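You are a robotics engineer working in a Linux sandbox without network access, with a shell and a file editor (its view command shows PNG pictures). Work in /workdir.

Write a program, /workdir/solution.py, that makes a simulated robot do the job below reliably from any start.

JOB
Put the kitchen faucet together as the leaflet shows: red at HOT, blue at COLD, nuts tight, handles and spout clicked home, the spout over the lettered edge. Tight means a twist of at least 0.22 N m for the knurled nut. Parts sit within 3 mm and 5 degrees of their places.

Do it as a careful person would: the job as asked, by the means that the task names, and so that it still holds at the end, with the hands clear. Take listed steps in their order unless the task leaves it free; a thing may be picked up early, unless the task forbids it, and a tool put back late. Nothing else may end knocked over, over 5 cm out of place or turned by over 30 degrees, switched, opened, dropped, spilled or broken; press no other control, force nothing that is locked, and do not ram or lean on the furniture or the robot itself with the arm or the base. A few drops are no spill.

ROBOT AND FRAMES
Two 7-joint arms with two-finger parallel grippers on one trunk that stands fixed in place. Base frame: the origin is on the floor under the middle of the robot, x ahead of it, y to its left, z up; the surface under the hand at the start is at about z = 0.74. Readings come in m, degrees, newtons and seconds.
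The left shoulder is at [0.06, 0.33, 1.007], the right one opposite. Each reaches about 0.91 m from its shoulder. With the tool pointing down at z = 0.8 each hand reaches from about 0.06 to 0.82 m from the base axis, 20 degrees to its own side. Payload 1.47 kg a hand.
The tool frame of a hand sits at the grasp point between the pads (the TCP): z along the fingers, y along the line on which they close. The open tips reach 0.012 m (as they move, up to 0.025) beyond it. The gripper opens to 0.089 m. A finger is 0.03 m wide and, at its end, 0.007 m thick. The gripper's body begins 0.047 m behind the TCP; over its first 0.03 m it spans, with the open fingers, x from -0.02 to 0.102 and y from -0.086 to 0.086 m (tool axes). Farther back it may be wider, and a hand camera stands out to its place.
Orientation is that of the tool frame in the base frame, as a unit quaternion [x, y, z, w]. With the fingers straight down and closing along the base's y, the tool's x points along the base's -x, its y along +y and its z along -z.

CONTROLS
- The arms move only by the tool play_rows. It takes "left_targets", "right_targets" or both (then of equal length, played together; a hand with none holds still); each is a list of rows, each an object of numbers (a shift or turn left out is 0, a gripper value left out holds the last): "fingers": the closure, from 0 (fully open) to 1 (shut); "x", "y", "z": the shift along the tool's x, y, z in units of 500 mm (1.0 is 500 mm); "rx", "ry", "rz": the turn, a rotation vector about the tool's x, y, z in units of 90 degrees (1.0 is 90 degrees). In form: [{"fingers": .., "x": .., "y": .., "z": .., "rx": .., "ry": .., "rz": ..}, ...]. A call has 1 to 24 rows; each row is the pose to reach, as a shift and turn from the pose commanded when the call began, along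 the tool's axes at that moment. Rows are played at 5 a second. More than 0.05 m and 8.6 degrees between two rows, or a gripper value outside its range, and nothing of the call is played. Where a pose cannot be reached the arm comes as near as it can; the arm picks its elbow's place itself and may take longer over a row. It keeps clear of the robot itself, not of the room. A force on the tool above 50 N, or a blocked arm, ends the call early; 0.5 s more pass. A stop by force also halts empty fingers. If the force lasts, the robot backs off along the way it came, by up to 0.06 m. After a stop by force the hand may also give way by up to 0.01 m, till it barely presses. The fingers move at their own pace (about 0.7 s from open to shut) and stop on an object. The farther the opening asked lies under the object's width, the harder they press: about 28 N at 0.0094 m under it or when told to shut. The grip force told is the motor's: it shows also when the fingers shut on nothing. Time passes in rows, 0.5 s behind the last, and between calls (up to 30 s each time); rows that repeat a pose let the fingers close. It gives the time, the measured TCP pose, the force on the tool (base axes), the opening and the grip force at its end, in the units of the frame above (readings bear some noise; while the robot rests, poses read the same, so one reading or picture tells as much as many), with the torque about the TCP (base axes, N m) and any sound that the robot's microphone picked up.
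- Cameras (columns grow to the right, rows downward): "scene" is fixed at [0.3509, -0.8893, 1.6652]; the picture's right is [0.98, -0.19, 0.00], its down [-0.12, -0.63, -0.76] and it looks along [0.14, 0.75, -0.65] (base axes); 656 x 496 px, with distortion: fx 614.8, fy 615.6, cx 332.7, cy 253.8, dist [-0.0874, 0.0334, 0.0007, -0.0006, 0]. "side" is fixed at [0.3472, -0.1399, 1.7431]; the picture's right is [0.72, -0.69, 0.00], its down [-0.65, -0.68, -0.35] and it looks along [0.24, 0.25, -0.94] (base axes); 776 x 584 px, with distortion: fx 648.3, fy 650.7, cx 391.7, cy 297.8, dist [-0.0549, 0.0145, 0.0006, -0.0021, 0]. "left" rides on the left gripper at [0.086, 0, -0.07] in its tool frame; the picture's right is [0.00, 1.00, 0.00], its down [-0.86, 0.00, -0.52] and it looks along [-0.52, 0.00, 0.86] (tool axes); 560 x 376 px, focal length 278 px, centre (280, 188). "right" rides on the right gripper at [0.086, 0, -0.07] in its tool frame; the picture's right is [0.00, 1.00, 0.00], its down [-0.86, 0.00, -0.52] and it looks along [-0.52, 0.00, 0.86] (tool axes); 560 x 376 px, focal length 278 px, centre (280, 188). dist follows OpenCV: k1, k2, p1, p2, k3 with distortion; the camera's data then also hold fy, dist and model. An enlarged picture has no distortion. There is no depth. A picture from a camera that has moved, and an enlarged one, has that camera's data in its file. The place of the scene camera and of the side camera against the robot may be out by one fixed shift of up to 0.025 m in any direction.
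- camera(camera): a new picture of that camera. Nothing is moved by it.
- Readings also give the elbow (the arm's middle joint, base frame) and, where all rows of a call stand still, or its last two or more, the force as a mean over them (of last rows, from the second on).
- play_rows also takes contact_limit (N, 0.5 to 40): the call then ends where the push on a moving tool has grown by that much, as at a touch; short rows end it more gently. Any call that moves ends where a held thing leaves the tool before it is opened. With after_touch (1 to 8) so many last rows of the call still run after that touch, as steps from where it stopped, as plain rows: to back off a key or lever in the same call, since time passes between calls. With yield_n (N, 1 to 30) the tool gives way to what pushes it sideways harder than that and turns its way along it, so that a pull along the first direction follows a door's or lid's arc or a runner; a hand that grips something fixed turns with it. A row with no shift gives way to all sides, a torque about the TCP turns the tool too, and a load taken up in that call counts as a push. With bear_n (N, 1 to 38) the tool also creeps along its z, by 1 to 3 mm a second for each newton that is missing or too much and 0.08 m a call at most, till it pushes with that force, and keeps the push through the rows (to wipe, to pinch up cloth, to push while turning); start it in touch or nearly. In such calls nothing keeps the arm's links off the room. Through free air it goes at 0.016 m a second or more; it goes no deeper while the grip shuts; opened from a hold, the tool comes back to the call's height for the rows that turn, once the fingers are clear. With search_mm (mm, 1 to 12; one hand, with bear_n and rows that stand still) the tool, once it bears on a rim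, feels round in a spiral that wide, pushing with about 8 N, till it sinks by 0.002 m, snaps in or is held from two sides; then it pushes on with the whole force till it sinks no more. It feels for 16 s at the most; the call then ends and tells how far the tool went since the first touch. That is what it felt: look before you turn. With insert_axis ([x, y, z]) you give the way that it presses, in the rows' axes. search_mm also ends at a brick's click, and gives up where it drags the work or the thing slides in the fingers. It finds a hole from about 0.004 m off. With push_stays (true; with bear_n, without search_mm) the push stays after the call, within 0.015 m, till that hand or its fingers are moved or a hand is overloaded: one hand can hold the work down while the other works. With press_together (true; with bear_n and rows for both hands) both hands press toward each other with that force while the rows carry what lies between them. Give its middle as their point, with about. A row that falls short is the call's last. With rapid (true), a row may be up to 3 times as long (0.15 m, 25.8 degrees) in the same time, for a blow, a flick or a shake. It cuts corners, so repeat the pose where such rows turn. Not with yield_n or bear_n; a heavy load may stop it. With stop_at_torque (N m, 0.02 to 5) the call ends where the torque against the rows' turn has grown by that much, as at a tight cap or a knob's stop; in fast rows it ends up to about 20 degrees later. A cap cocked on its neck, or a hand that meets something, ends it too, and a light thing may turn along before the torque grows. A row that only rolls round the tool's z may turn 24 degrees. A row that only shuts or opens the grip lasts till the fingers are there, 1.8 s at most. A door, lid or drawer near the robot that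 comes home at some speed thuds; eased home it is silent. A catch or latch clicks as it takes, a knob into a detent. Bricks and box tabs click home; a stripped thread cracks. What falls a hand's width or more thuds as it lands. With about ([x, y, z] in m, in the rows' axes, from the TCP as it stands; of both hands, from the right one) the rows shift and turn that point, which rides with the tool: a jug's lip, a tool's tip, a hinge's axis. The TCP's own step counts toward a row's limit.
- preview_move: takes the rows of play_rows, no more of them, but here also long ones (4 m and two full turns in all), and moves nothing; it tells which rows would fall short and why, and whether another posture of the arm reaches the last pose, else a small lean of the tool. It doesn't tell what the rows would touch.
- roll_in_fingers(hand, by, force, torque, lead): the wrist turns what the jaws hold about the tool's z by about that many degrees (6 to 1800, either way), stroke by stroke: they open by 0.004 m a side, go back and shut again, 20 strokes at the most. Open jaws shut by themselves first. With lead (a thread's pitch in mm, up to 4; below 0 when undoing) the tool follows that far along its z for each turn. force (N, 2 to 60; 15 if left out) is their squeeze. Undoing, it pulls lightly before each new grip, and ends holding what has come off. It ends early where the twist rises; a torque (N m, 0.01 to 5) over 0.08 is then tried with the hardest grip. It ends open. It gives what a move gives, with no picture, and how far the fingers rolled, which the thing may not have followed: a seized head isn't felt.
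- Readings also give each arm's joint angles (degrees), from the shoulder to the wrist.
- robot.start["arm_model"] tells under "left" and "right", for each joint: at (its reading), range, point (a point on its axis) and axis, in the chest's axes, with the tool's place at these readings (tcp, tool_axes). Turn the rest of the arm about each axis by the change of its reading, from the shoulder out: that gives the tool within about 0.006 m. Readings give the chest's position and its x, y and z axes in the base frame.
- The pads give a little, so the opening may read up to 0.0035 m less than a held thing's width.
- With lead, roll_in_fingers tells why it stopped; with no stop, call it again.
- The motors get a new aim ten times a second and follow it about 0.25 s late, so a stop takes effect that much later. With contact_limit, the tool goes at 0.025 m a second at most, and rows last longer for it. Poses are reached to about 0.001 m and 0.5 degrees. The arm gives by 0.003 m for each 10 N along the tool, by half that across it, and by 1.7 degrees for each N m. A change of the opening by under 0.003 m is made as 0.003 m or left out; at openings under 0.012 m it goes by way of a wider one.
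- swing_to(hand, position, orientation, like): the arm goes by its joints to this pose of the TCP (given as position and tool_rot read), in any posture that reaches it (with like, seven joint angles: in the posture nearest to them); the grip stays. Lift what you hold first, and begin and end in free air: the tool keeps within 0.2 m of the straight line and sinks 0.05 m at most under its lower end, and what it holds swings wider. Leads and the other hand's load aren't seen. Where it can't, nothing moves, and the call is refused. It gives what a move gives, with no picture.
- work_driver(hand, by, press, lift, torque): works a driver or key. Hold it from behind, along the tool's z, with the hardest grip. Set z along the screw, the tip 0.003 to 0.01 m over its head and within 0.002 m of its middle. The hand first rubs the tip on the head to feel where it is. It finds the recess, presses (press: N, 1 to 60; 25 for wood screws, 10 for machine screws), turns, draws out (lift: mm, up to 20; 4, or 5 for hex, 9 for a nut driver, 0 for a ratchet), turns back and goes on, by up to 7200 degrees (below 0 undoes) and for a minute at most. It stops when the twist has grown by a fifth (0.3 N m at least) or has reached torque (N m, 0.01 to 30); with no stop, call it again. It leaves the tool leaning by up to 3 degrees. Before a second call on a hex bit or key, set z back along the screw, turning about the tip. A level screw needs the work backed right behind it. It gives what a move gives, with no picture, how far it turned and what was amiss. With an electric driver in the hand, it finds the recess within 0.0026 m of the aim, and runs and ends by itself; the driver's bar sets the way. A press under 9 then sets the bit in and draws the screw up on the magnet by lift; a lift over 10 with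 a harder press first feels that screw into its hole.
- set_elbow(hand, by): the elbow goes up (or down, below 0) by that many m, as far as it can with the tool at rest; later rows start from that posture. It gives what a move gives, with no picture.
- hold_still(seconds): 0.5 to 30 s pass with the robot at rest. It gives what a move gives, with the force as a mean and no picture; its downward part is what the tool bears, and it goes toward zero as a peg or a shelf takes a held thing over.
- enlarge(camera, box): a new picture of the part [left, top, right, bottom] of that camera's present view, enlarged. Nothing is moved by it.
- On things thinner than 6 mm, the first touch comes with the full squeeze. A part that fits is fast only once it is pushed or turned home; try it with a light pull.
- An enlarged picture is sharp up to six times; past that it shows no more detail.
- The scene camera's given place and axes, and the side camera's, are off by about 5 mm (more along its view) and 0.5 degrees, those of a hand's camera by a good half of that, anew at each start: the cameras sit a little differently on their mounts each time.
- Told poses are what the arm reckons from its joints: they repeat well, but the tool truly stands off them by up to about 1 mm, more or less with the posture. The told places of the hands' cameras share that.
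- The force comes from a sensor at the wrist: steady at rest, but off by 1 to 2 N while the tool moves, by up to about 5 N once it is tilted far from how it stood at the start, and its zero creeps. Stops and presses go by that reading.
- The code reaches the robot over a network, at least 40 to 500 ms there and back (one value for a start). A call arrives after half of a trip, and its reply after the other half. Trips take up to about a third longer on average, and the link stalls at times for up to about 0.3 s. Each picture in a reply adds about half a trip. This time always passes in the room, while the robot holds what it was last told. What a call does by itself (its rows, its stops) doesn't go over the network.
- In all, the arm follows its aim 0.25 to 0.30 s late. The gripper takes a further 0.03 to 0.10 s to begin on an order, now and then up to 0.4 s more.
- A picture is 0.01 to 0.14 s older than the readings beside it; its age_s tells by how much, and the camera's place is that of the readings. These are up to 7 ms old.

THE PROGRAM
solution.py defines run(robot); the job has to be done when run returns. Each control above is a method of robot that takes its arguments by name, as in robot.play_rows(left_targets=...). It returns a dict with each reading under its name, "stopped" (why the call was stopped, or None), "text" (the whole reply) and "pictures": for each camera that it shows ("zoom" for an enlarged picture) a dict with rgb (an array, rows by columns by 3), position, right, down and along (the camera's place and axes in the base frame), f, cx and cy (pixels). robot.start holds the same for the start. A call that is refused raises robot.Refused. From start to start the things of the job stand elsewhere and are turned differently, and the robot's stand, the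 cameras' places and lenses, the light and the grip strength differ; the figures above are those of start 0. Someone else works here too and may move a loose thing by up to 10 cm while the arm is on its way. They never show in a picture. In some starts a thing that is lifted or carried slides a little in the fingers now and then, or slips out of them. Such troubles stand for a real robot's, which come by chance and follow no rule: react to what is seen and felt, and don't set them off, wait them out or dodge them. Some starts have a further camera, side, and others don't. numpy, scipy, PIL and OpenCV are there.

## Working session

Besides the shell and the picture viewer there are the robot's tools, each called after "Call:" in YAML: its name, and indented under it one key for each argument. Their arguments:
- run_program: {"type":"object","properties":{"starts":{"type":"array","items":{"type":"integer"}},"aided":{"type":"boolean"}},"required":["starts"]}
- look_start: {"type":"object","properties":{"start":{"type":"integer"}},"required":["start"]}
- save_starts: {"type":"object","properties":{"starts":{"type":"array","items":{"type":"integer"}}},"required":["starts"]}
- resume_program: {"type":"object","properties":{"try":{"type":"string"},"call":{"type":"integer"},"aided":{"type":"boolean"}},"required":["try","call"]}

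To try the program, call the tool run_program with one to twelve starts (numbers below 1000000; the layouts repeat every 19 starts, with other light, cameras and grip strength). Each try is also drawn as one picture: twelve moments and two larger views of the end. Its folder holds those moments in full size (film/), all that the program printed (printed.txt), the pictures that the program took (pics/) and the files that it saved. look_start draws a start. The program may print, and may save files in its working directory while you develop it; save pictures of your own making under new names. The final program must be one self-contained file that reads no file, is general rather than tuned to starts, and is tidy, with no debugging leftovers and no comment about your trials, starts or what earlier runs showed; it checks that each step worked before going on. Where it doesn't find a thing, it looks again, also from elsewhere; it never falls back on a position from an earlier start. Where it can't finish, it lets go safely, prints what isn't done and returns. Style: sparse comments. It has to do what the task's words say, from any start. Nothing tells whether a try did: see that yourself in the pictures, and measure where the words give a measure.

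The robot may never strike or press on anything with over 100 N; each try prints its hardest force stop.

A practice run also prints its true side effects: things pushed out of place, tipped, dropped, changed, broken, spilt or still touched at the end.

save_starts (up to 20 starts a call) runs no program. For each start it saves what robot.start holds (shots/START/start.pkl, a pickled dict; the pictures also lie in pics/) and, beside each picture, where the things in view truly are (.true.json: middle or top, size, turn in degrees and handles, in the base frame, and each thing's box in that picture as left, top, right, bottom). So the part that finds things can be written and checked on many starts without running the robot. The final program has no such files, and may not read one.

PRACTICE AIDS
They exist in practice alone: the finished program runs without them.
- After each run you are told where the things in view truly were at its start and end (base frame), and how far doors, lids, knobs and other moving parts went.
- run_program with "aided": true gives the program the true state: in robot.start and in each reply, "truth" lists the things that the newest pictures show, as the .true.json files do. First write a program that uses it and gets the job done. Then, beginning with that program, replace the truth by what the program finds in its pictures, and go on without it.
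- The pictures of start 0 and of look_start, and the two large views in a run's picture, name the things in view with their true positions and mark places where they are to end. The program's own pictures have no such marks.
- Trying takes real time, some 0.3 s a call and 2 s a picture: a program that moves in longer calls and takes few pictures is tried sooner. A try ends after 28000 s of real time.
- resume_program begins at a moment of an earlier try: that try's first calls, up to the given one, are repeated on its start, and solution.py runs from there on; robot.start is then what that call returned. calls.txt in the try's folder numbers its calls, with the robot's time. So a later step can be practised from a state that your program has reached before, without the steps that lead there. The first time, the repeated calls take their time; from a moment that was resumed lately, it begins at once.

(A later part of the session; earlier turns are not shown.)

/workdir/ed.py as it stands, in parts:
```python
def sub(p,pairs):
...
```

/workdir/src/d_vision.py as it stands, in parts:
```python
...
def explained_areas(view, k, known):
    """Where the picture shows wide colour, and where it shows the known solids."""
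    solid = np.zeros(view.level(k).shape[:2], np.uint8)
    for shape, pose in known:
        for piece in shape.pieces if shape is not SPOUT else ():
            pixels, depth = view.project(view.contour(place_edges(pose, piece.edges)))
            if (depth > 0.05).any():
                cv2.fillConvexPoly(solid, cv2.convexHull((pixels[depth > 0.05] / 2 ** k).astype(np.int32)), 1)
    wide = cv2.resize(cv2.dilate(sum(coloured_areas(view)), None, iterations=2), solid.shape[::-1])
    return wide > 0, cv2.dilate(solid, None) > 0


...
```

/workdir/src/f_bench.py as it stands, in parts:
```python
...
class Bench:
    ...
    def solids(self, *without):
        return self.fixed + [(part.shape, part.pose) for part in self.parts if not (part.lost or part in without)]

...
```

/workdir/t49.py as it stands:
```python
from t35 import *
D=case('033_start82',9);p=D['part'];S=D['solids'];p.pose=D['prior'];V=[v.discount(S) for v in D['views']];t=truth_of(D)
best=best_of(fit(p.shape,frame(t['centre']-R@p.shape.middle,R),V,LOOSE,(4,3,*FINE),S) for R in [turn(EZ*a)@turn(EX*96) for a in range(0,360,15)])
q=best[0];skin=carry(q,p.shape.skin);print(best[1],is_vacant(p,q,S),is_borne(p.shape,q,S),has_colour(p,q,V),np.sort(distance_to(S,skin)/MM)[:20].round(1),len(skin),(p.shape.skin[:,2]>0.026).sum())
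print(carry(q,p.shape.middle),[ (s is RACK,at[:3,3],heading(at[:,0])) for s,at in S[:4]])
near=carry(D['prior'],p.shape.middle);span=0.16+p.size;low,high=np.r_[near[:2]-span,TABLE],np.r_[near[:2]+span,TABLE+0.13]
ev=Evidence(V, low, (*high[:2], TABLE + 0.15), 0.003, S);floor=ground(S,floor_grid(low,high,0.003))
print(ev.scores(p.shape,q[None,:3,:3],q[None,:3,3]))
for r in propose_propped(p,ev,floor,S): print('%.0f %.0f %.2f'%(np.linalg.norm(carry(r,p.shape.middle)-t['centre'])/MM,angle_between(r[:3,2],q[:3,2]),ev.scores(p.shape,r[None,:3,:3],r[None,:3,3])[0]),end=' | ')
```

View /workdir/v/m.png

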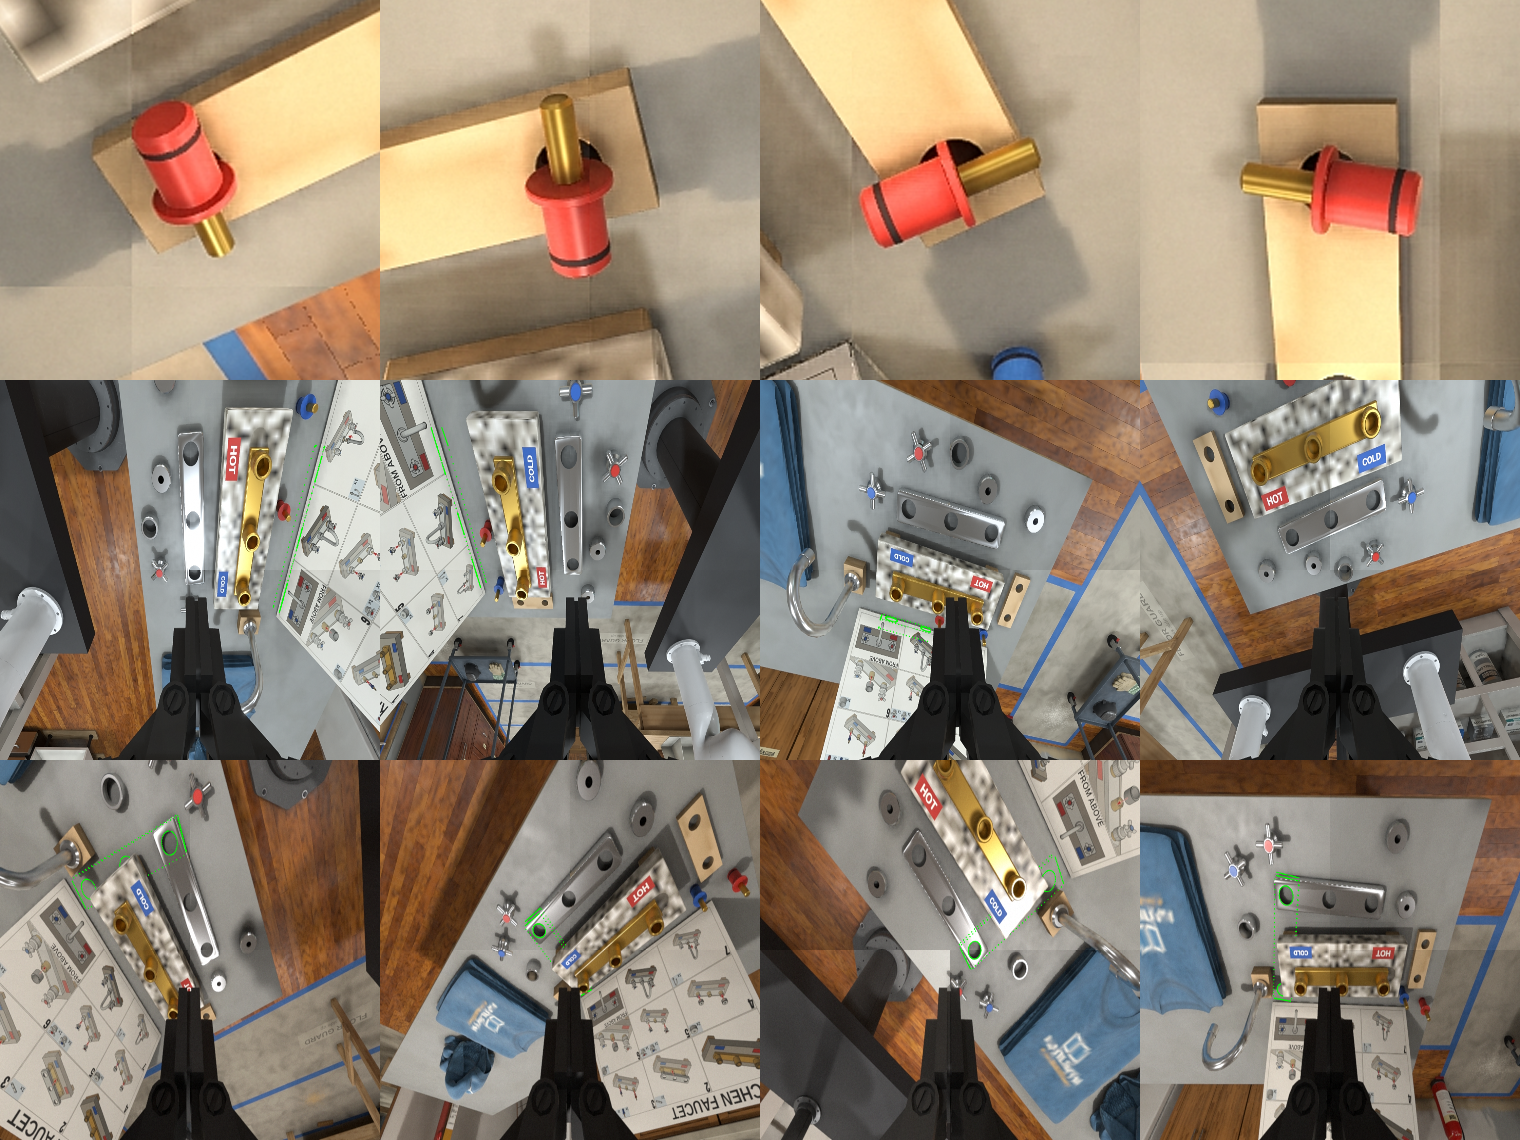

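```bash
cd /workdir && python - <<'E'
from ed import sub
sub('src/d_vision.py',[
('''    """Where the picture shows wide colour, and where it shows the known solids."""''','''    """Where the picture shows wide colour that is not a known solid's, and where it shows those."""'''),
('''    return wide > 0, cv2.dilate(solid, None) > 0''','''    return (wide > 0) & (cv2.dilate(solid, None, iterations=16 >> k) == 0), cv2.dilate(solid, None) > 0'''),
])
E
python t49.py | tail -2; python t50.py 033_start76 21
```

```text
[0.1361]
2 3 0.14 | 13 91 0.12 | 206 66 0.11 | 184 106 0.11 | 234 99 0.11 | 14 56 0.11 | 185 87 0.10 | 183 76 0.10 | 224 113 0.10 | 19 64 0.10 | 22 75 0.11 | 26 156 0.10 | 17 98 0.10 | 20 70 0.09 | 36 102 0.09 | 26 157 0.09 | 13 49 0.09 | 32 120 0.09 | 56 12 0.09 | 17 104 0.08 | inspect [0.7646 0.2159 0.7546] [-0.6323 -0.7608  0.1461] [np.float64(0.042), np.float64(0.365), np.float64(0.007), np.float64(0.039)]
580
(10, (0, 1, 0, 0), True, True) 2
(10, (0, 1, 0, 1), False, False) 4
(10, (0, 1, 0, 1), True, False) 89
(10, (0, 1, 0, 1), True, True) 42
(10, (0, 1, 1, 1), True, False) 2
(10, (0, 1, 1, 1), True, True) 3
(10, (1, 1, 0, 0), True, True) 2
(10, (1, 1, 0, 1), False, False) 180
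(10, (1, 1, 0, 1), True, False) 15
(10, (1, 1, 0, 1), True, True) 92
(10, (1, 1, 1, 1), False, False) 4
(10, (1, 1, 1, 1), True, True) 3
(20, (0, 1, 0, 1), True, False) 12
(20, (0, 1, 0, 1), True, True) 8
(20, (1, 1, 0, 1), False, False) 24
(20, (1, 1, 0, 1), True, False) 2
(20, (1, 1, 0, 1), True, True) 32
(20, (1, 1, 1, 1), False, False) 14
(20, (1, 1, 1, 1), True, True) 2
(56, (1, 1, 0, 1), False, False) 30
(56, (1, 1, 0, 1), True, True) 18
```

View /workdir/v/m.png

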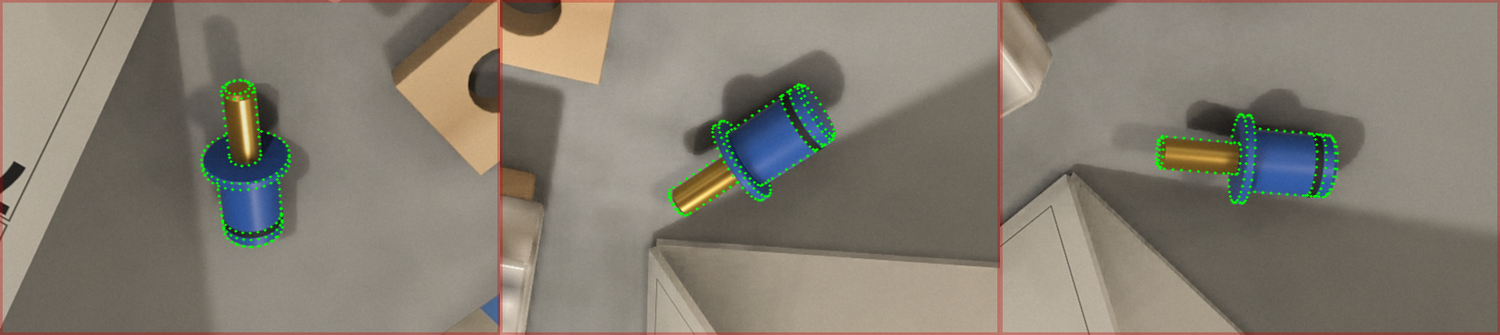

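```bash
cd /workdir; ls; wc -l src/*.py; cat build.sh final.py x_drop.py
```

```text
__pycache__
ba0.py
build.sh
cal0.pkl
cal2_0.pkl
cal2_10.pkl
cal_0.pkl
cal_10.pkl
cases.pkl
dev.py
devnote.py
ed.py
exp.py
final.py
final_031.py
fing.pkl
loader.py
meas.py
mont.py
mounts.pkl
o1.txt
o2.txt
par.sh
pics
runs
shots
sl.py
solution.py
sp_0.pkl
sp_10.pkl
spout0.pkl
src
src_025
src_026
src_030
src_032
start0
survey_collect.py
t1.py
t10.py
t11.py
t12.py
t13.py
t14.py
t15.py
t16.py
t17.py
t18.py
t19.py
t2.py
t20.py
t21.py
t22.py
t23.py
t24.py
t25.py
t26.py
t27.py
t28.py
t29.py
t3.py
t30.py
t31.py
t32.py
t33.py
t34.py
t35.py
t36.py
t37.py
t38.py
t39.py
t4.py
t40.py
t41.py
t42.py
t43.py
t44.py
t45.py
t46.py
t47.py
t48.py
t49.py
t5.py
t50.py
t6.py
t7.py
t8.py
t9.py
t_kin.py
v
x_askew.py
x_drop.py
x_probe.py
x_swivel.py
xl.py
xlib.py
   110 src/a_geometry.py
   248 src/b_arm.py
   198 src/c_shapes.py
   456 src/d_vision.py
   343 src/e_parts.py
   339 src/f_bench.py
   182 src/g_plan.py
   430 src/h_job.py
  2306 total
#!/bin/bash
# dev build: sources + notes
cat src/*.py devnote.py $1 > solution.py
python -c "import ast;ast.parse(open('solution.py').read())"
import glob,re,ast
text=''.join(open(f).read() for f in sorted(glob.glob('src/*.py')))
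lines=[l for l in text.split('\n') if not re.match(r'\s*note\(',l)]
text='\n'.join(lines).rstrip('\n')+'\n'
text=text.replace('''                except Trouble as trouble:
                    tries += 1''','''                except Trouble:
                    tries += 1''')
text=text.replace('''        text = self.call("preview_move", **self.targets(poses))["text"]
        return "every row is in reach" in text''','''        return "every row is in reach" in self.call("preview_move", **self.targets(poses))["text"]''')
assert 'note(' not in text
ast.parse(text)
open('solution.py','w').write(text)
print(len(text.split('\n')),'lines; longest',max(map(len,text.split('\n'))))
# dev hook: lets some parts fall on their way
import zlib as _z
_X=dict(rng=None,todo=None)
_fol=Arm.follow
def _f(self,poses,width=None,**o):
    J=_D['job']
    if _X['rng'] is None:
        _X['rng']=np.random.default_rng(_z.crc32(J.robot.start['pictures']['scene']['rgb'].tobytes()))
        _X['todo']=list(_X['rng'].choice([p.name for p in J.parts[1:]],4,replace=False));_p('DROPS',_X['todo'])
    if self.load and self.load.name in _X['todo'] and not o and len(poses)>5 and (len(poses)<21 or _X['rng'].random()<0.7):
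        _X['todo'].remove(self.load.name)
        k=int(_X['rng'].integers(1,len(poses)))
        _fol(self,poses[:k],width)
        w=self.width
        self.robot.play_rows(**self.targets([self.aim],w+0.02))
        self.robot.hold_still(seconds=0.5)
        r=self.robot.play_rows(**self.targets([self.aim],0))
        _p('DROPPED',self.load.name,'from',self.load.middle/MM)
        self.readings.update(r)
        self.check_hold('left the tool')
    return _fol(self,poses,width,**o)
Arm.follow=_f
```

```bash
cd /workdir; cat src/a_geometry.py src/b_arm.py src/c_shapes.py
```

```text
"""Puts the kitchen faucet together: deck plate, cartridges, nuts, handles, collar, spout."""
from collections import namedtuple
from functools import lru_cache
from itertools import combinations, product

import cv2
import numpy as np
from scipy.ndimage import maximum_filter1d
from scipy.optimize import least_squares
from scipy.spatial import ConvexHull
from scipy.spatial.distance import cdist
from scipy.spatial.transform import Rotation

MM = 0.001
TABLE = 0.74
EX, EY, EZ = np.eye(3)
RANDOM = np.random.default_rng(0)


class Trouble(Exception):
    """A step did not work; it may be tried again."""


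class Hopeless(Exception):
    """The job cannot go on."""


# Pictures that show too little can leave a computation with nothing to work on.
MISHAPS = (Trouble, ValueError, IndexError, cv2.error)


# ---------------------------------------------------------------- geometry

def unit(v):
    v = np.asarray(v, float)
    return v / np.maximum(np.linalg.norm(v, axis=-1, keepdims=True), 1e-12)


def turn(vector):
    """Rotation matrix of a rotation vector in degrees."""
    return cv2.Rodrigues(np.radians(np.asarray(vector, float)))[0]


def turn_of(matrix):
    return Rotation.from_matrix(matrix[..., :3, :3]).as_rotvec(degrees=True)


def frame(position=(0, 0, 0), rotation=None):
    pose = np.eye(4)
    pose[:3, 3] = position
    if rotation is not None:
        pose[:3, :3] = rotation
    return pose


def spun(vector):
    return frame(rotation=turn(vector))


def inverse(pose):
    return frame(-pose[:3, :3].T @ pose[:3, 3], pose[:3, :3].T)


def carry(pose, points):
    return np.asarray(points) @ pose[:3, :3].T + pose[:3, 3]


def shifted(pose, by):
    return frame(pose[:3, 3] + by, pose[:3, :3])


def backed(pose, by):
    return shifted(pose, -by * pose[:3, 2])


def angle_between(a, b):
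    return float(np.degrees(np.arccos(np.clip(unit(a) @ unit(b), -1, 1))))


def aligning(a, b):
    """The least rotation that takes direction a to direction b."""
    axis = np.cross(a, b)
    if np.linalg.norm(axis) < 1e-9:
        axis = np.cross(a, EX if abs(unit(a)[0]) < 0.9 else EY)
    return turn(unit(axis) * angle_between(a, b))


def gap(a, b):
    """Distance and angle between two poses."""
    return (float(np.linalg.norm(a[:3, 3] - b[:3, 3])),
            float(np.linalg.norm(turn_of(a[:3, :3].T @ b[:3, :3]))))


def straight(start, goal, step):
    """Poses on the straight way, the start left out."""
    length, angle = gap(start, goal)
    swing = turn_of(goal[:3, :3] @ start[:3, :3].T)
    return [frame(start[:3, 3] + share * (goal[:3, 3] - start[:3, 3]), turn(swing * share) @ start[:3, :3])
            for share in np.linspace(0, 1, int(max(length / step, angle / 5)) + 2)[1:]]


def heading(v):
    return float(np.degrees(np.arctan2(v[1], v[0])))


def hand_axes(yaw, pitch=0.0):
    """Fingers down, pitched so that they point to the heading yaw; the camera trails."""
    return turn(EZ * yaw) @ turn(-EY * pitch) @ np.diag([-1.0, 1.0, -1.0])


# ---------------------------------------------------------------- arms

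OPEN = 0.0887
SIDES = {"left": 1.0, "right": -1.0}
CAMERA = frame((0.086, 0, -0.07), np.array([[0, -0.857, -0.515], [1, 0, 0], [0, -0.515, 0.857]]))


def tip_reach(width):
    """How far the fingertips stand beyond the TCP at an opening."""
    link = 0.0355 - (OPEN - width) / 2
    return float(np.sqrt(0.055 ** 2 - link ** 2) - 0.030)


def chain(a, b, radius, count=4):
    return [(*point, radius) for point in np.linspace(a, b, count)]


@lru_cache(maxsize=None)
def gripper_balls(millimetres):
    """Balls (x, y, z, radius) that fill the gripper at an opening, in the tool's frame."""
    half, tip = millimetres / 2, tip_reach(millimetres * MM) / MM
    elbow = (0, 44 + 0.72 * half, -40 - 0.014 * half ** 2)
    side = [(x, half + 3.2, tip - z, 3.2) for x in np.linspace(-12.3, 12.3, 6) for z in (3.2, 8, 13, 18, 24, 30, 36)]
    side += [(x, half + y, tip - 0.5, 0.5) for x in (-15, 15) for y in (0.5, 6)]
    side += [(x, half + 9.5, tip - z, 4) for x in (-5, 0, 5) for z in range(12, 40, 5)]
    side += chain((0, half + 11, tip - 44), elbow, 11) + chain(elbow, (0, 40, -95), 11)[1:]
    side += chain((0, half + 7, tip - 48), (0, 14, -54), 7)
    side += [(x, y, z, 16) for x in (-6, 16) for y in (11, 34) for z in (-64, -88)] + [(3, 18, -125, 35)]
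    middle = [(-42, 0, -100, 24), (91, 0, -81, 24), (0, 0, -165, 40), (0, 0, -205, 42)]
    middle += chain((38, 0, -120), (80, 0, -90), 11)
    return np.vstack([side, np.array(side) * (1, -1, 1, 1), middle]) * MM


def hand_balls(pose, width):
    balls = gripper_balls(round(min(width, OPEN) / MM))
    return np.c_[carry(pose, balls[:, :3]), balls[:, 3]]


class Arm:
    """One arm: its kinematics, readings and moves. Its load is a part, `held` that part's pose in the hand."""

    def __init__(self, robot, readings, name):
        self.robot, self.readings, self.name, self.side = robot, readings, name, SIDES[name]
        model = readings["arm_model"][name]
        chest = frame(readings["chest position"], np.array(readings["chest axes"]).T)
        self.points = carry(chest, model["point"])
        self.axes = unit(model["axis"]) @ chest[:3, :3].T
        self.zero = np.array(model["at"])
        self.limits = np.array(model["range"])
        self.home = chest @ frame(model["tcp"], np.array(model["tool_axes"]).T)
        self.shoulder = self.points[0]
        self.aim = self.pose
        self.mount = np.eye(4)
        self.snaps = 0
        self.load = self.held = self.gripped = None

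    def read(self, what):
        return np.array(self.readings[f"{self.name}_{what}"], float)

    @property
    def pose(self):
        return frame(self.read("position"), Rotation.from_quat(self.read("tool_rot")).as_matrix())

    @property
    def eye(self):
        return (self.pose @ CAMERA)[:3, 3]

    @property
    def width(self):
        return max(float(self.read("width")), 0.0)

    def forward(self, joints):
        pose, points, axes = np.eye(4), [], []
        for point, axis, angle in zip(self.points, self.axes, joints - self.zero):
            points.append(carry(pose, point))
            axes.append(pose[:3, :3] @ axis)
            rotation = turn(axis * angle)
            pose = pose @ frame(point - rotation @ point, rotation)
        return pose @ self.home, np.array(points), np.array(axes)

    def link_balls(self, joints):
        _, points, axes = self.forward(joints)
        corner = points[4] - axes[4] * (axes[4] @ (points[4] - points[3]))
        return np.array(chain(points[1], points[2], 0.058, 6)[2:] + chain(points[3], points[4], 0.055, 6)
                        + chain(corner, points[4], 0.05, 6)[:4] + chain(points[4], points[6], 0.048, 3)[1:])

    def balls(self):
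        return np.vstack([hand_balls(self.pose, self.width), self.link_balls(self.read("joint angles"))])

    def solve(self, pose, margin=0.0):
        """Joint angles with the elbow up for a pose, or None; margin is spare reach."""
        wrist = pose[:3, 3] - 0.247 * pose[:3, 2] - self.shoulder
        if not 0.2 < np.linalg.norm(wrist) < 0.725 - margin:
            return None
        joints = np.array([-self.side * heading(wrist), 25, 0, 80, 0, 70, 0], float)
        moving = [0, 1, 3, 4, 5, 6]
        now, _, axes = self.forward(joints)
        joints[6] = turn_of(pose[:3, :3] @ (aligning(now[:3, 2], pose[:3, 2]) @ now[:3, :3]).T) \
            @ pose[:3, 2] * np.sign(axes[6] @ now[:3, 2])
        for _ in range(40):
            now, points, axes = self.forward(joints)
            error = np.r_[pose[:3, 3] - now[:3, 3],
                          0.3 * cv2.Rodrigues(pose[:3, :3] @ now[:3, :3].T)[0].ravel()]
            if np.linalg.norm(error) < 0.05 * MM:
                joints[[4, 6]] = (joints[[4, 6]] + 180) % 360 - 180
                inside = np.all((joints > self.limits[:, 0] + 1 + 400 * margin)
                                & (joints < self.limits[:, 1] - 1 - 400 * margin))
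                spare = 0.647 - np.linalg.norm(points[4] - self.shoulder)
                return joints if inside and spare > margin else None
            jacobian = np.hstack([np.cross(axes, now[:3, 3] - points), 0.3 * axes])[moving].T
            step = np.degrees(np.linalg.solve(jacobian.T @ jacobian + 2e-5 * np.eye(6),
                                              jacobian.T @ error))
            joints[moving] += step * min(1.0, 20 / np.abs(step).max())
            joints[3] = max(joints[3], 27)
        return None

    def within_reach(self, pose):
        """The pose, drawn toward the shoulder as far as it takes to reach it."""
        for _ in range(25):
            if self.solve(pose, 0.005) is not None:
                break
            pose = shifted(pose, unit((self.shoulder - pose[:3, 3]) * (1, 1, 0)) * 0.01)
        return pose

    def sweep(self, way, step):
        """Joint angles along a list of postures, a step or its like in angle apart."""
        postures = []
        for start, goal in zip(way, way[1:]):
            poses = [self.forward(joints)[0] for joints in np.linspace(start, goal, 7)]
            length, angle = np.max([gap(a, b) for a, b in zip(poses, poses[1:])], axis=0) * 6
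            postures += list(np.linspace(start, goal, int(max(length, angle / 200) / step) + 2)[1:])
        return postures

    def call(self, control, **arguments):
        try:
            reply = getattr(self.robot, control)(**arguments)
        except self.robot.Refused as refusal:
            raise Trouble(f"{control} was refused: {refusal}") from None
        self.readings.update(reply)
        self.snaps += ("snap" in str(reply.get("heard"))) - ("pop" in str(reply.get("heard")))
        if self.load:
            self.check_hold(reply.get("stopped") or "")
        return reply

    def check_hold(self, stopped):
        part, before, self.gripped = self.load, self.gripped, self.width
        part.pose = self.pose @ self.held
        if "left the tool" in stopped or self.width < 0.003:
            self.load, part.lost = None, True
            raise Trouble(f"the {part.name} slipped out of the fingers")
        if abs(self.width - before) > 0.004:
            raise Trouble(f"the {part.name} has turned in the fingers")

    def targets(self, poses, width=None):
        rows = []
        for pose in poses:
            step = inverse(self.aim) @ pose
            values = np.r_[step[:3, 3] / 0.5, turn_of(step) / 90]
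            rows.append(dict(zip(("x", "y", "z", "rx", "ry", "rz"), map(float, values))))
            if width is not None:
                rows[-1]["fingers"] = float(np.clip(1 - width / OPEN, 0, 1))
        return {self.name + "_targets": rows}

    def can_follow(self, poses):
        """Asks the robot whether it would let the hand go through the poses."""
        text = self.call("preview_move", **self.targets(poses))["text"]
        note("preview", self.name, len(poses), text[:400]) if "every row is in reach" not in text else 0
        return "every row is in reach" in text

    def play(self, poses, width=None, **options):
        """Plays poses as rows; returns why the call was stopped, if it was."""
        stopped = self.call("play_rows", **self.targets(poses, width), **options)["stopped"]
        self.aim = poses[-1]
        if stopped or "bear_n" in options:
            self.settle()
        return stopped

    def follow(self, poses, width=None, **options):
        """Goes through the poses and comes to rest; later moves count from where the hand truly is."""
        poses = poses + poses[-1:] * 2
        for first in range(0, len(poses) - 2, 21):
            stopped = self.play(poses[first:first + (23 if len(poses) - first < 24 else 21)], width, **options)
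            if stopped:
                return stopped
            if gap(self.pose, self.aim)[0] > 0.015:
                self.settle()
                break
        self.aim = self.pose
        return None

    def move(self, goal, touch=None):
        """A straight move, which ends at a touch of that many newtons."""
        return self.follow(straight(self.aim, goal, 0.012), **({"contact_limit": touch} if touch else {}))

    def reach(self, goal, touch=None):
        """A straight move that makes up for what the hand fell short."""
        for _ in range(3):
            stopped = self.move(goal, touch)
            if stopped or gap(self.pose, goal)[0] < 0.5 * MM and gap(self.pose, goal)[1] < 0.4:
                return stopped
        return None

    def swing(self, goal):
        """Goes by the joints, which restores the posture with the elbow up."""
        quaternion = Rotation.from_matrix(goal[:3, :3]).as_quat()
        self.call("swing_to", hand=self.name, position=goal[:3, 3].tolist(),
                  orientation=quaternion.tolist(), like=self.solve(goal).tolist())
        self.settle()

    def raise_elbow(self):
        """The elbow drifts as the hand turns; this brings it back to the top."""
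        if abs(self.read("joint angles")[2]) > 20:
            self.call("set_elbow", hand=self.name, by=0.3)
            self.aim = self.pose

    def settle(self):
        self.call("hold_still", seconds=0.5)
        self.aim = self.pose

    def grip(self, width):
        self.play([self.aim], width)
        self.settle()

    def push(self, by, limit, zero, home=None):
        """Goes down (up, if `by` is negative) in steps, steering against the arm's give.

        It ends after that way, at the limit of force, at a snap, or once it bears hard below the
        height `home`. The force is counted from `zero`. Returns how far it went.
        """
        line, snaps, way = self.pose, self.snaps, np.sign(by)
        height, sliding = line[2, 3], 0.0
        for _ in range(60):
            force, before, height = self.read("mean force") - zero, height, self.pose[2, 3]
            sliding = force[2] if before - height > 0.002 else sliding
            note("  push", (self.pose[:3, 3] - line[:3, 3]) / MM, force, self.read("torque"), self.snaps - snaps)
            if way * force[2] > limit or way * (line[2, 3] - height) > abs(by) or self.snaps > snaps:
                break
            if home and height < home and force[2] > sliding + 9:
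                break
            line = shifted(line, force * (0.1 * MM, 0.1 * MM, 0))
            step = 0.8 * (line - self.pose)[:3, 3] * (1, 1, 0) - way * 0.003 * EZ
            rotation = turn(0.8 * turn_of(line[:3, :3] @ self.pose[:3, :3].T)) @ self.aim[:3, :3]
            if self.play([frame(self.aim[:3, 3] + step, rotation)] * 3):
                break
        self.move(self.pose)
        return abs(line[2, 3] - self.pose[2, 3])


# ---------------------------------------------------------------- shapes
# A piece has a signed distance and edge samples: point, tangent and, for the outline of a
# round surface, its signed radius. Pieces are given in millimetres.

def line_edges(a, b, radius=0.0, step=2.5 * MM):
    a, b = np.asarray(a, float), np.asarray(b, float)
    count = int(np.clip(np.linalg.norm(b - a) / step, 2, 30))
    points = a + (np.arange(count)[:, None] + 0.5) / count * (b - a)
    return np.vstack([np.hstack([points, np.tile([*unit(b - a), r], (count, 1))])
                      for r in ({radius, -radius})])


def circle_edges(radius, height):
    count = int(np.clip(radius * 2.5 / MM, 14, 40))
    angles = np.arange(count) * 2 * np.pi / count
    cos, sin, zero = np.cos(angles), np.sin(angles), np.zeros(count)
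    return np.stack([radius * cos, radius * sin, zero + height, -sin, cos, zero, zero], axis=1)


def place_edges(pose, edges):
    return np.hstack([carry(pose, edges[:, :3]), edges[:, 3:6] @ pose[:3, :3].T, edges[:, 6:]])


def segment_distance(points, starts, ends):
    offset, along = points[:, None] - starts, ends - starts
    share = np.clip(np.einsum("nmi,mi->nm", offset, along) / (along ** 2).sum(1), 0, 1)
    offset -= share[..., None] * along
    return np.sqrt(np.einsum("nmi,nmi->nm", offset, offset).min(1))


class Lathe:
    """A closed profile of (radius, height) turned about an axis."""

    def __init__(self, profile, at=(0, 0, 0), axis=EZ, bands=()):
        self.profile = np.array(profile, float) * MM
        self.next = np.roll(self.profile, -1, axis=0)
        self.pose = frame(np.array(at) * MM, aligning(EZ, axis))
        edges = [circle_edges(r, z) for r, z in [*self.profile, *(np.array(bands) * MM)] if r > 0]
        edges += [line_edges(EZ * z0, EZ * z1, r0) for (r0, z0), (r1, z1) in zip(self.profile, self.next)
                  if r0 == r1 > 0 and z1 - z0 > 3 * MM]
        self.edges = place_edges(self.pose, np.vstack(edges))

    def distance(self, points):
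        local = carry(inverse(self.pose), points)
        flat = np.stack([np.hypot(local[:, 0], local[:, 1]), local[:, 2]], axis=1)
        skin = (self.profile[:, 0] > 0) | (self.next[:, 0] > 0)
        (r0, z0), (r1, z1) = self.profile[skin].T, self.next[skin].T
        r, z = flat[:, :1], flat[:, 1:]
        crossings = ((z0 > z) != (z1 > z)) & (r < r0 + (z - z0) * (r1 - r0) / (z1 - z0 + 1e-12))
        sign = 1 - 2 * (crossings.sum(1) % 2)
        return sign * segment_distance(flat, self.profile[skin], self.next[skin])


class Block:
    """A box between two corners; its upper edges may be rounded. Bores (x, y, radius) go down through it."""

    def __init__(self, low, high, rounding=0.0, bores=()):
        low, high, self.bores = np.array(low) * MM, np.array(high) * MM, np.array(bores) * MM
        self.middle, self.half, self.rounding = (low + high) / 2, abs(high - low) / 2, rounding * MM
        signs = np.array([[-1, -1], [1, -1], [1, 1], [-1, 1], [-1, -1]])
        top = self.middle + (self.half - self.rounding) * np.c_[signs, np.ones(5)]
        foot = self.middle + self.half * np.c_[signs, -np.ones(5)]
        self.edges = np.vstack([line_edges(top[i], top[i + 1], self.rounding) for i in range(4)]
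                               + [line_edges(foot[i], foot[i + 1]) for i in range(4)])

    def distance(self, points):
        beyond = abs(points - self.middle) - self.half + self.rounding
        result = np.linalg.norm(np.maximum(beyond, 0), axis=1) + np.minimum(beyond.max(1), 0) - self.rounding
        for x, y, radius in self.bores:
            result = np.maximum(result, radius - np.hypot(points[:, 0] - x, points[:, 1] - y))
        return result


class Pipe:
    """A round tube along a path."""

    def __init__(self, path, radius):
        self.path, self.radius = np.array(path, float) * MM, radius * MM
        self.edges = np.vstack([line_edges(a, b, self.radius, 4 * MM)
                                for a, b in zip(self.path, self.path[1:])])

    def distance(self, points):
        return segment_distance(points, self.path[:-1], self.path[1:]) - self.radius


class Placed:
    """A shape as a piece of a larger one."""

    def __init__(self, shape, pose):
        self.shape, self.pose, self.edges = shape, pose, place_edges(pose, shape.edges)

    def distance(self, points):
        return self.shape.distance(carry(inverse(self.pose), points))


class Balls:
    """A heap of balls (x, y, z, radius), in metres."""

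    def __init__(self, balls):
        self.balls = balls

    def distance(self, points, _=None):
        return (cdist(points, self.balls[:, :3]) - self.balls[:, 3]).min(1, initial=1.0)


class Shape:
    """A rigid union of pieces. Marks are further edges on it, paint lists (point, colour), and
    the sketch is the few edges that a coarse search goes by."""

    def __init__(self, pieces, marks=(), paint=(), sketch=None):
        self.pieces = pieces
        edges = np.vstack([piece.edges for piece in pieces] + list(marks))
        reach = abs(edges[:, 6:]) * np.sqrt(1 - np.minimum(edges[:, 3:6] ** 2, 1))
        self.low, self.high = (edges[:, :3] - reach).min(0), (edges[:, :3] + reach).max(0)
        self.middle = (self.low + self.high) / 2
        self.edges = edges[(edges[:, 6] != 0) | (self.distance(edges[:, :3]) > -0.4 * MM)]
        self.sketch = self.edges[::max(1, len(self.edges) // 80)] if sketch is None else sketch
        self.paint = np.array([point for point, _ in paint], float).reshape(-1, 3) * MM
        self.colours = np.array([colour for _, colour in paint], int)
        across = unit(np.cross(self.edges[:, 3:6], [0.3, 0.9, 0.2])) * self.edges[:, 6:]
        self.skin = np.vstack([self.edges[:, :3] + across,
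                               self.edges[:, :3] + np.cross(self.edges[:, 3:6], across)])[::3]

    def distance(self, points, within=0.02):
        """Signed distance; beyond `within` it is only a lower bound."""
        result = np.linalg.norm(np.maximum(abs(points - self.middle) - (self.high - self.low) / 2, 0), axis=1)
        near = result <= within
        if near.any():
            result[near] = np.min([piece.distance(points[near]) for piece in self.pieces], axis=0)
        return result


def outline(corners):
    corners = np.array(corners, float) * MM
    return np.vstack([line_edges(a, b) for a, b in zip(corners, np.roll(corners, -1, axis=0))])


def hole_edges(radius, at):
    return place_edges(frame(np.array(at) * MM), circle_edges(radius * MM, 0))


RED, BLUE, BRASS, DARK = range(4)

# The body's frame: on the table under the middle post, x away from the lettering, y toward HOT.
SPAN, SLAB_TOP, POST_TOP = 101.6, 50, 90
POST = [(10.5, 60), (15, 60), (15, 88.7), (13.7, POST_TOP), (11.7, POST_TOP), (10.5, 88.8)]
BODY = Shape(
    [Block((-64.5, -160, 22), (54, 160, SLAB_TOP), 1), Block((-17.5, -118, SLAB_TOP), (17.5, 118, 60), 1.5)]
    + [Lathe(POST, (0, y, 0)) for y in (SPAN, 0, -SPAN)],
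    [outline([(x, y + dy, SLAB_TOP) for x, dy in ((-59, -27), (-35, -27), (-35, 27), (-59, 27))])
     for y in (102, -102)],
    [((x, side * y, SLAB_TOP), colour) for side, colour in ((1, RED), (-1, BLUE))
     for x in (-54, -40) for y in (81, 102, 123)] + [((0, y, 60), BRASS) for y in (-70, -35, 35, 70)])
HOLDER = Shape([Block((-30, -24, 0), (30, 24, 25.5))], [hole_edges(10.2, (0, 0, 25.5))])
RACK = Shape([Block((-65, -22, 0), (65, 22, 12), bores=[(x, 0, 10.6) for x in (-40, 40)])],
             [hole_edges(10.6, (x, 0, 12)) for x in (-40, 40)])
PLATE = Shape([Block((-27, -130, 0), (27, 130, 16), 2)],
              [hole_edges(16.4, (0, y, 16)) for y in (SPAN, 0, -SPAN)])
NUT = Shape([Lathe([(15, 0), (21, 0), (21, 18), (19.2, 19.7), (6.3, 19.7), (6.3, 15.5), (15, 15.5)])],
            paint=[((0, 0, 18), DARK)])
COLLAR = Shape([Lathe([(16.2, 0), (20.4, 0), (20.4, 22.5), (19.4, 23.5), (16.2, 23.5)])])


def cartridge_shape(colour):
    profile = [(0, 0), (9, 0), (10, 1), (10, 28), (14, 28), (14, 30.5), (5, 30.5), (5, 55), (3.8, 56), (0, 56)]
    return Shape([Lathe(profile, bands=[(10, 4), (10, 7)])],
                 paint=[((0, 0, z), colour) for z in (14, 22)] + [((0, 0, z), BRASS) for z in (46, 52)])


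def handle_shape(colour):
    hub = [(5.3, 0), (15, 0), (15, 12), (11, 16), (11, 30.5), (9.5, 32.5), (8.3, 32.5), (8.3, 34),
           (0, 34), (0, 18), (5.3, 18)]
    spoke = [(0, 9), (5, 9), (5, 26.5), (3.5, 28), (0, 28)]
    return Shape([Lathe(hub)] + [Lathe(spoke, (0, 0, 25), axis) for axis in (EX, EY, -EX, -EY)],
                 paint=[((x, y, 34), colour) for x in (-3, 3) for y in (-3, 3)])


# The spout's frame: at the end of its plug, z up the shank, the outlet toward -x.
TUBE, BEND, BEND_HEIGHT = 9, 50, 136


def on_bend(degrees):
    angle = np.radians(degrees)
    return np.array([BEND * (np.cos(angle) - 1), 0, BEND_HEIGHT + BEND * np.sin(angle)])


SPINE = np.array([*((0, 0, z) for z in (45, 70, 95, 120)), *map(on_bend, range(0, 181, 10)),
                  (-2 * BEND, 0, 125), (-2 * BEND, 0, 112)]) * MM
OUTLET = Lathe([(0, 0), (10.5, 0), (10.5, 18), (0, 18)], (-2 * BEND, 0, 103))
CROOK = Shape([Pipe([*map(on_bend, range(60, 181, 15)), (-2 * BEND, 0, 121)], TUBE), OUTLET])
SPOUT = Shape(
    [Lathe([(0, 0), (9, 0), (10, 1), (10, 28), (19.5, 28), (19.5, 33), (14.5, 38), (0, 38)],
           bands=[(10, 7), (10, 9.3), (10, 15), (10, 17.3)]),
     Pipe([(0, 0, 39), *map(on_bend, range(0, 181, 15)), (-2 * BEND, 0, 121)], TUBE), OUTLET],
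    paint=[((0, 0, z), BRASS) for z in (4, 12, 21)],
    sketch=np.c_[(SPINE[1:] + SPINE[:-1]) / 2, unit(np.diff(SPINE, axis=0))])
```

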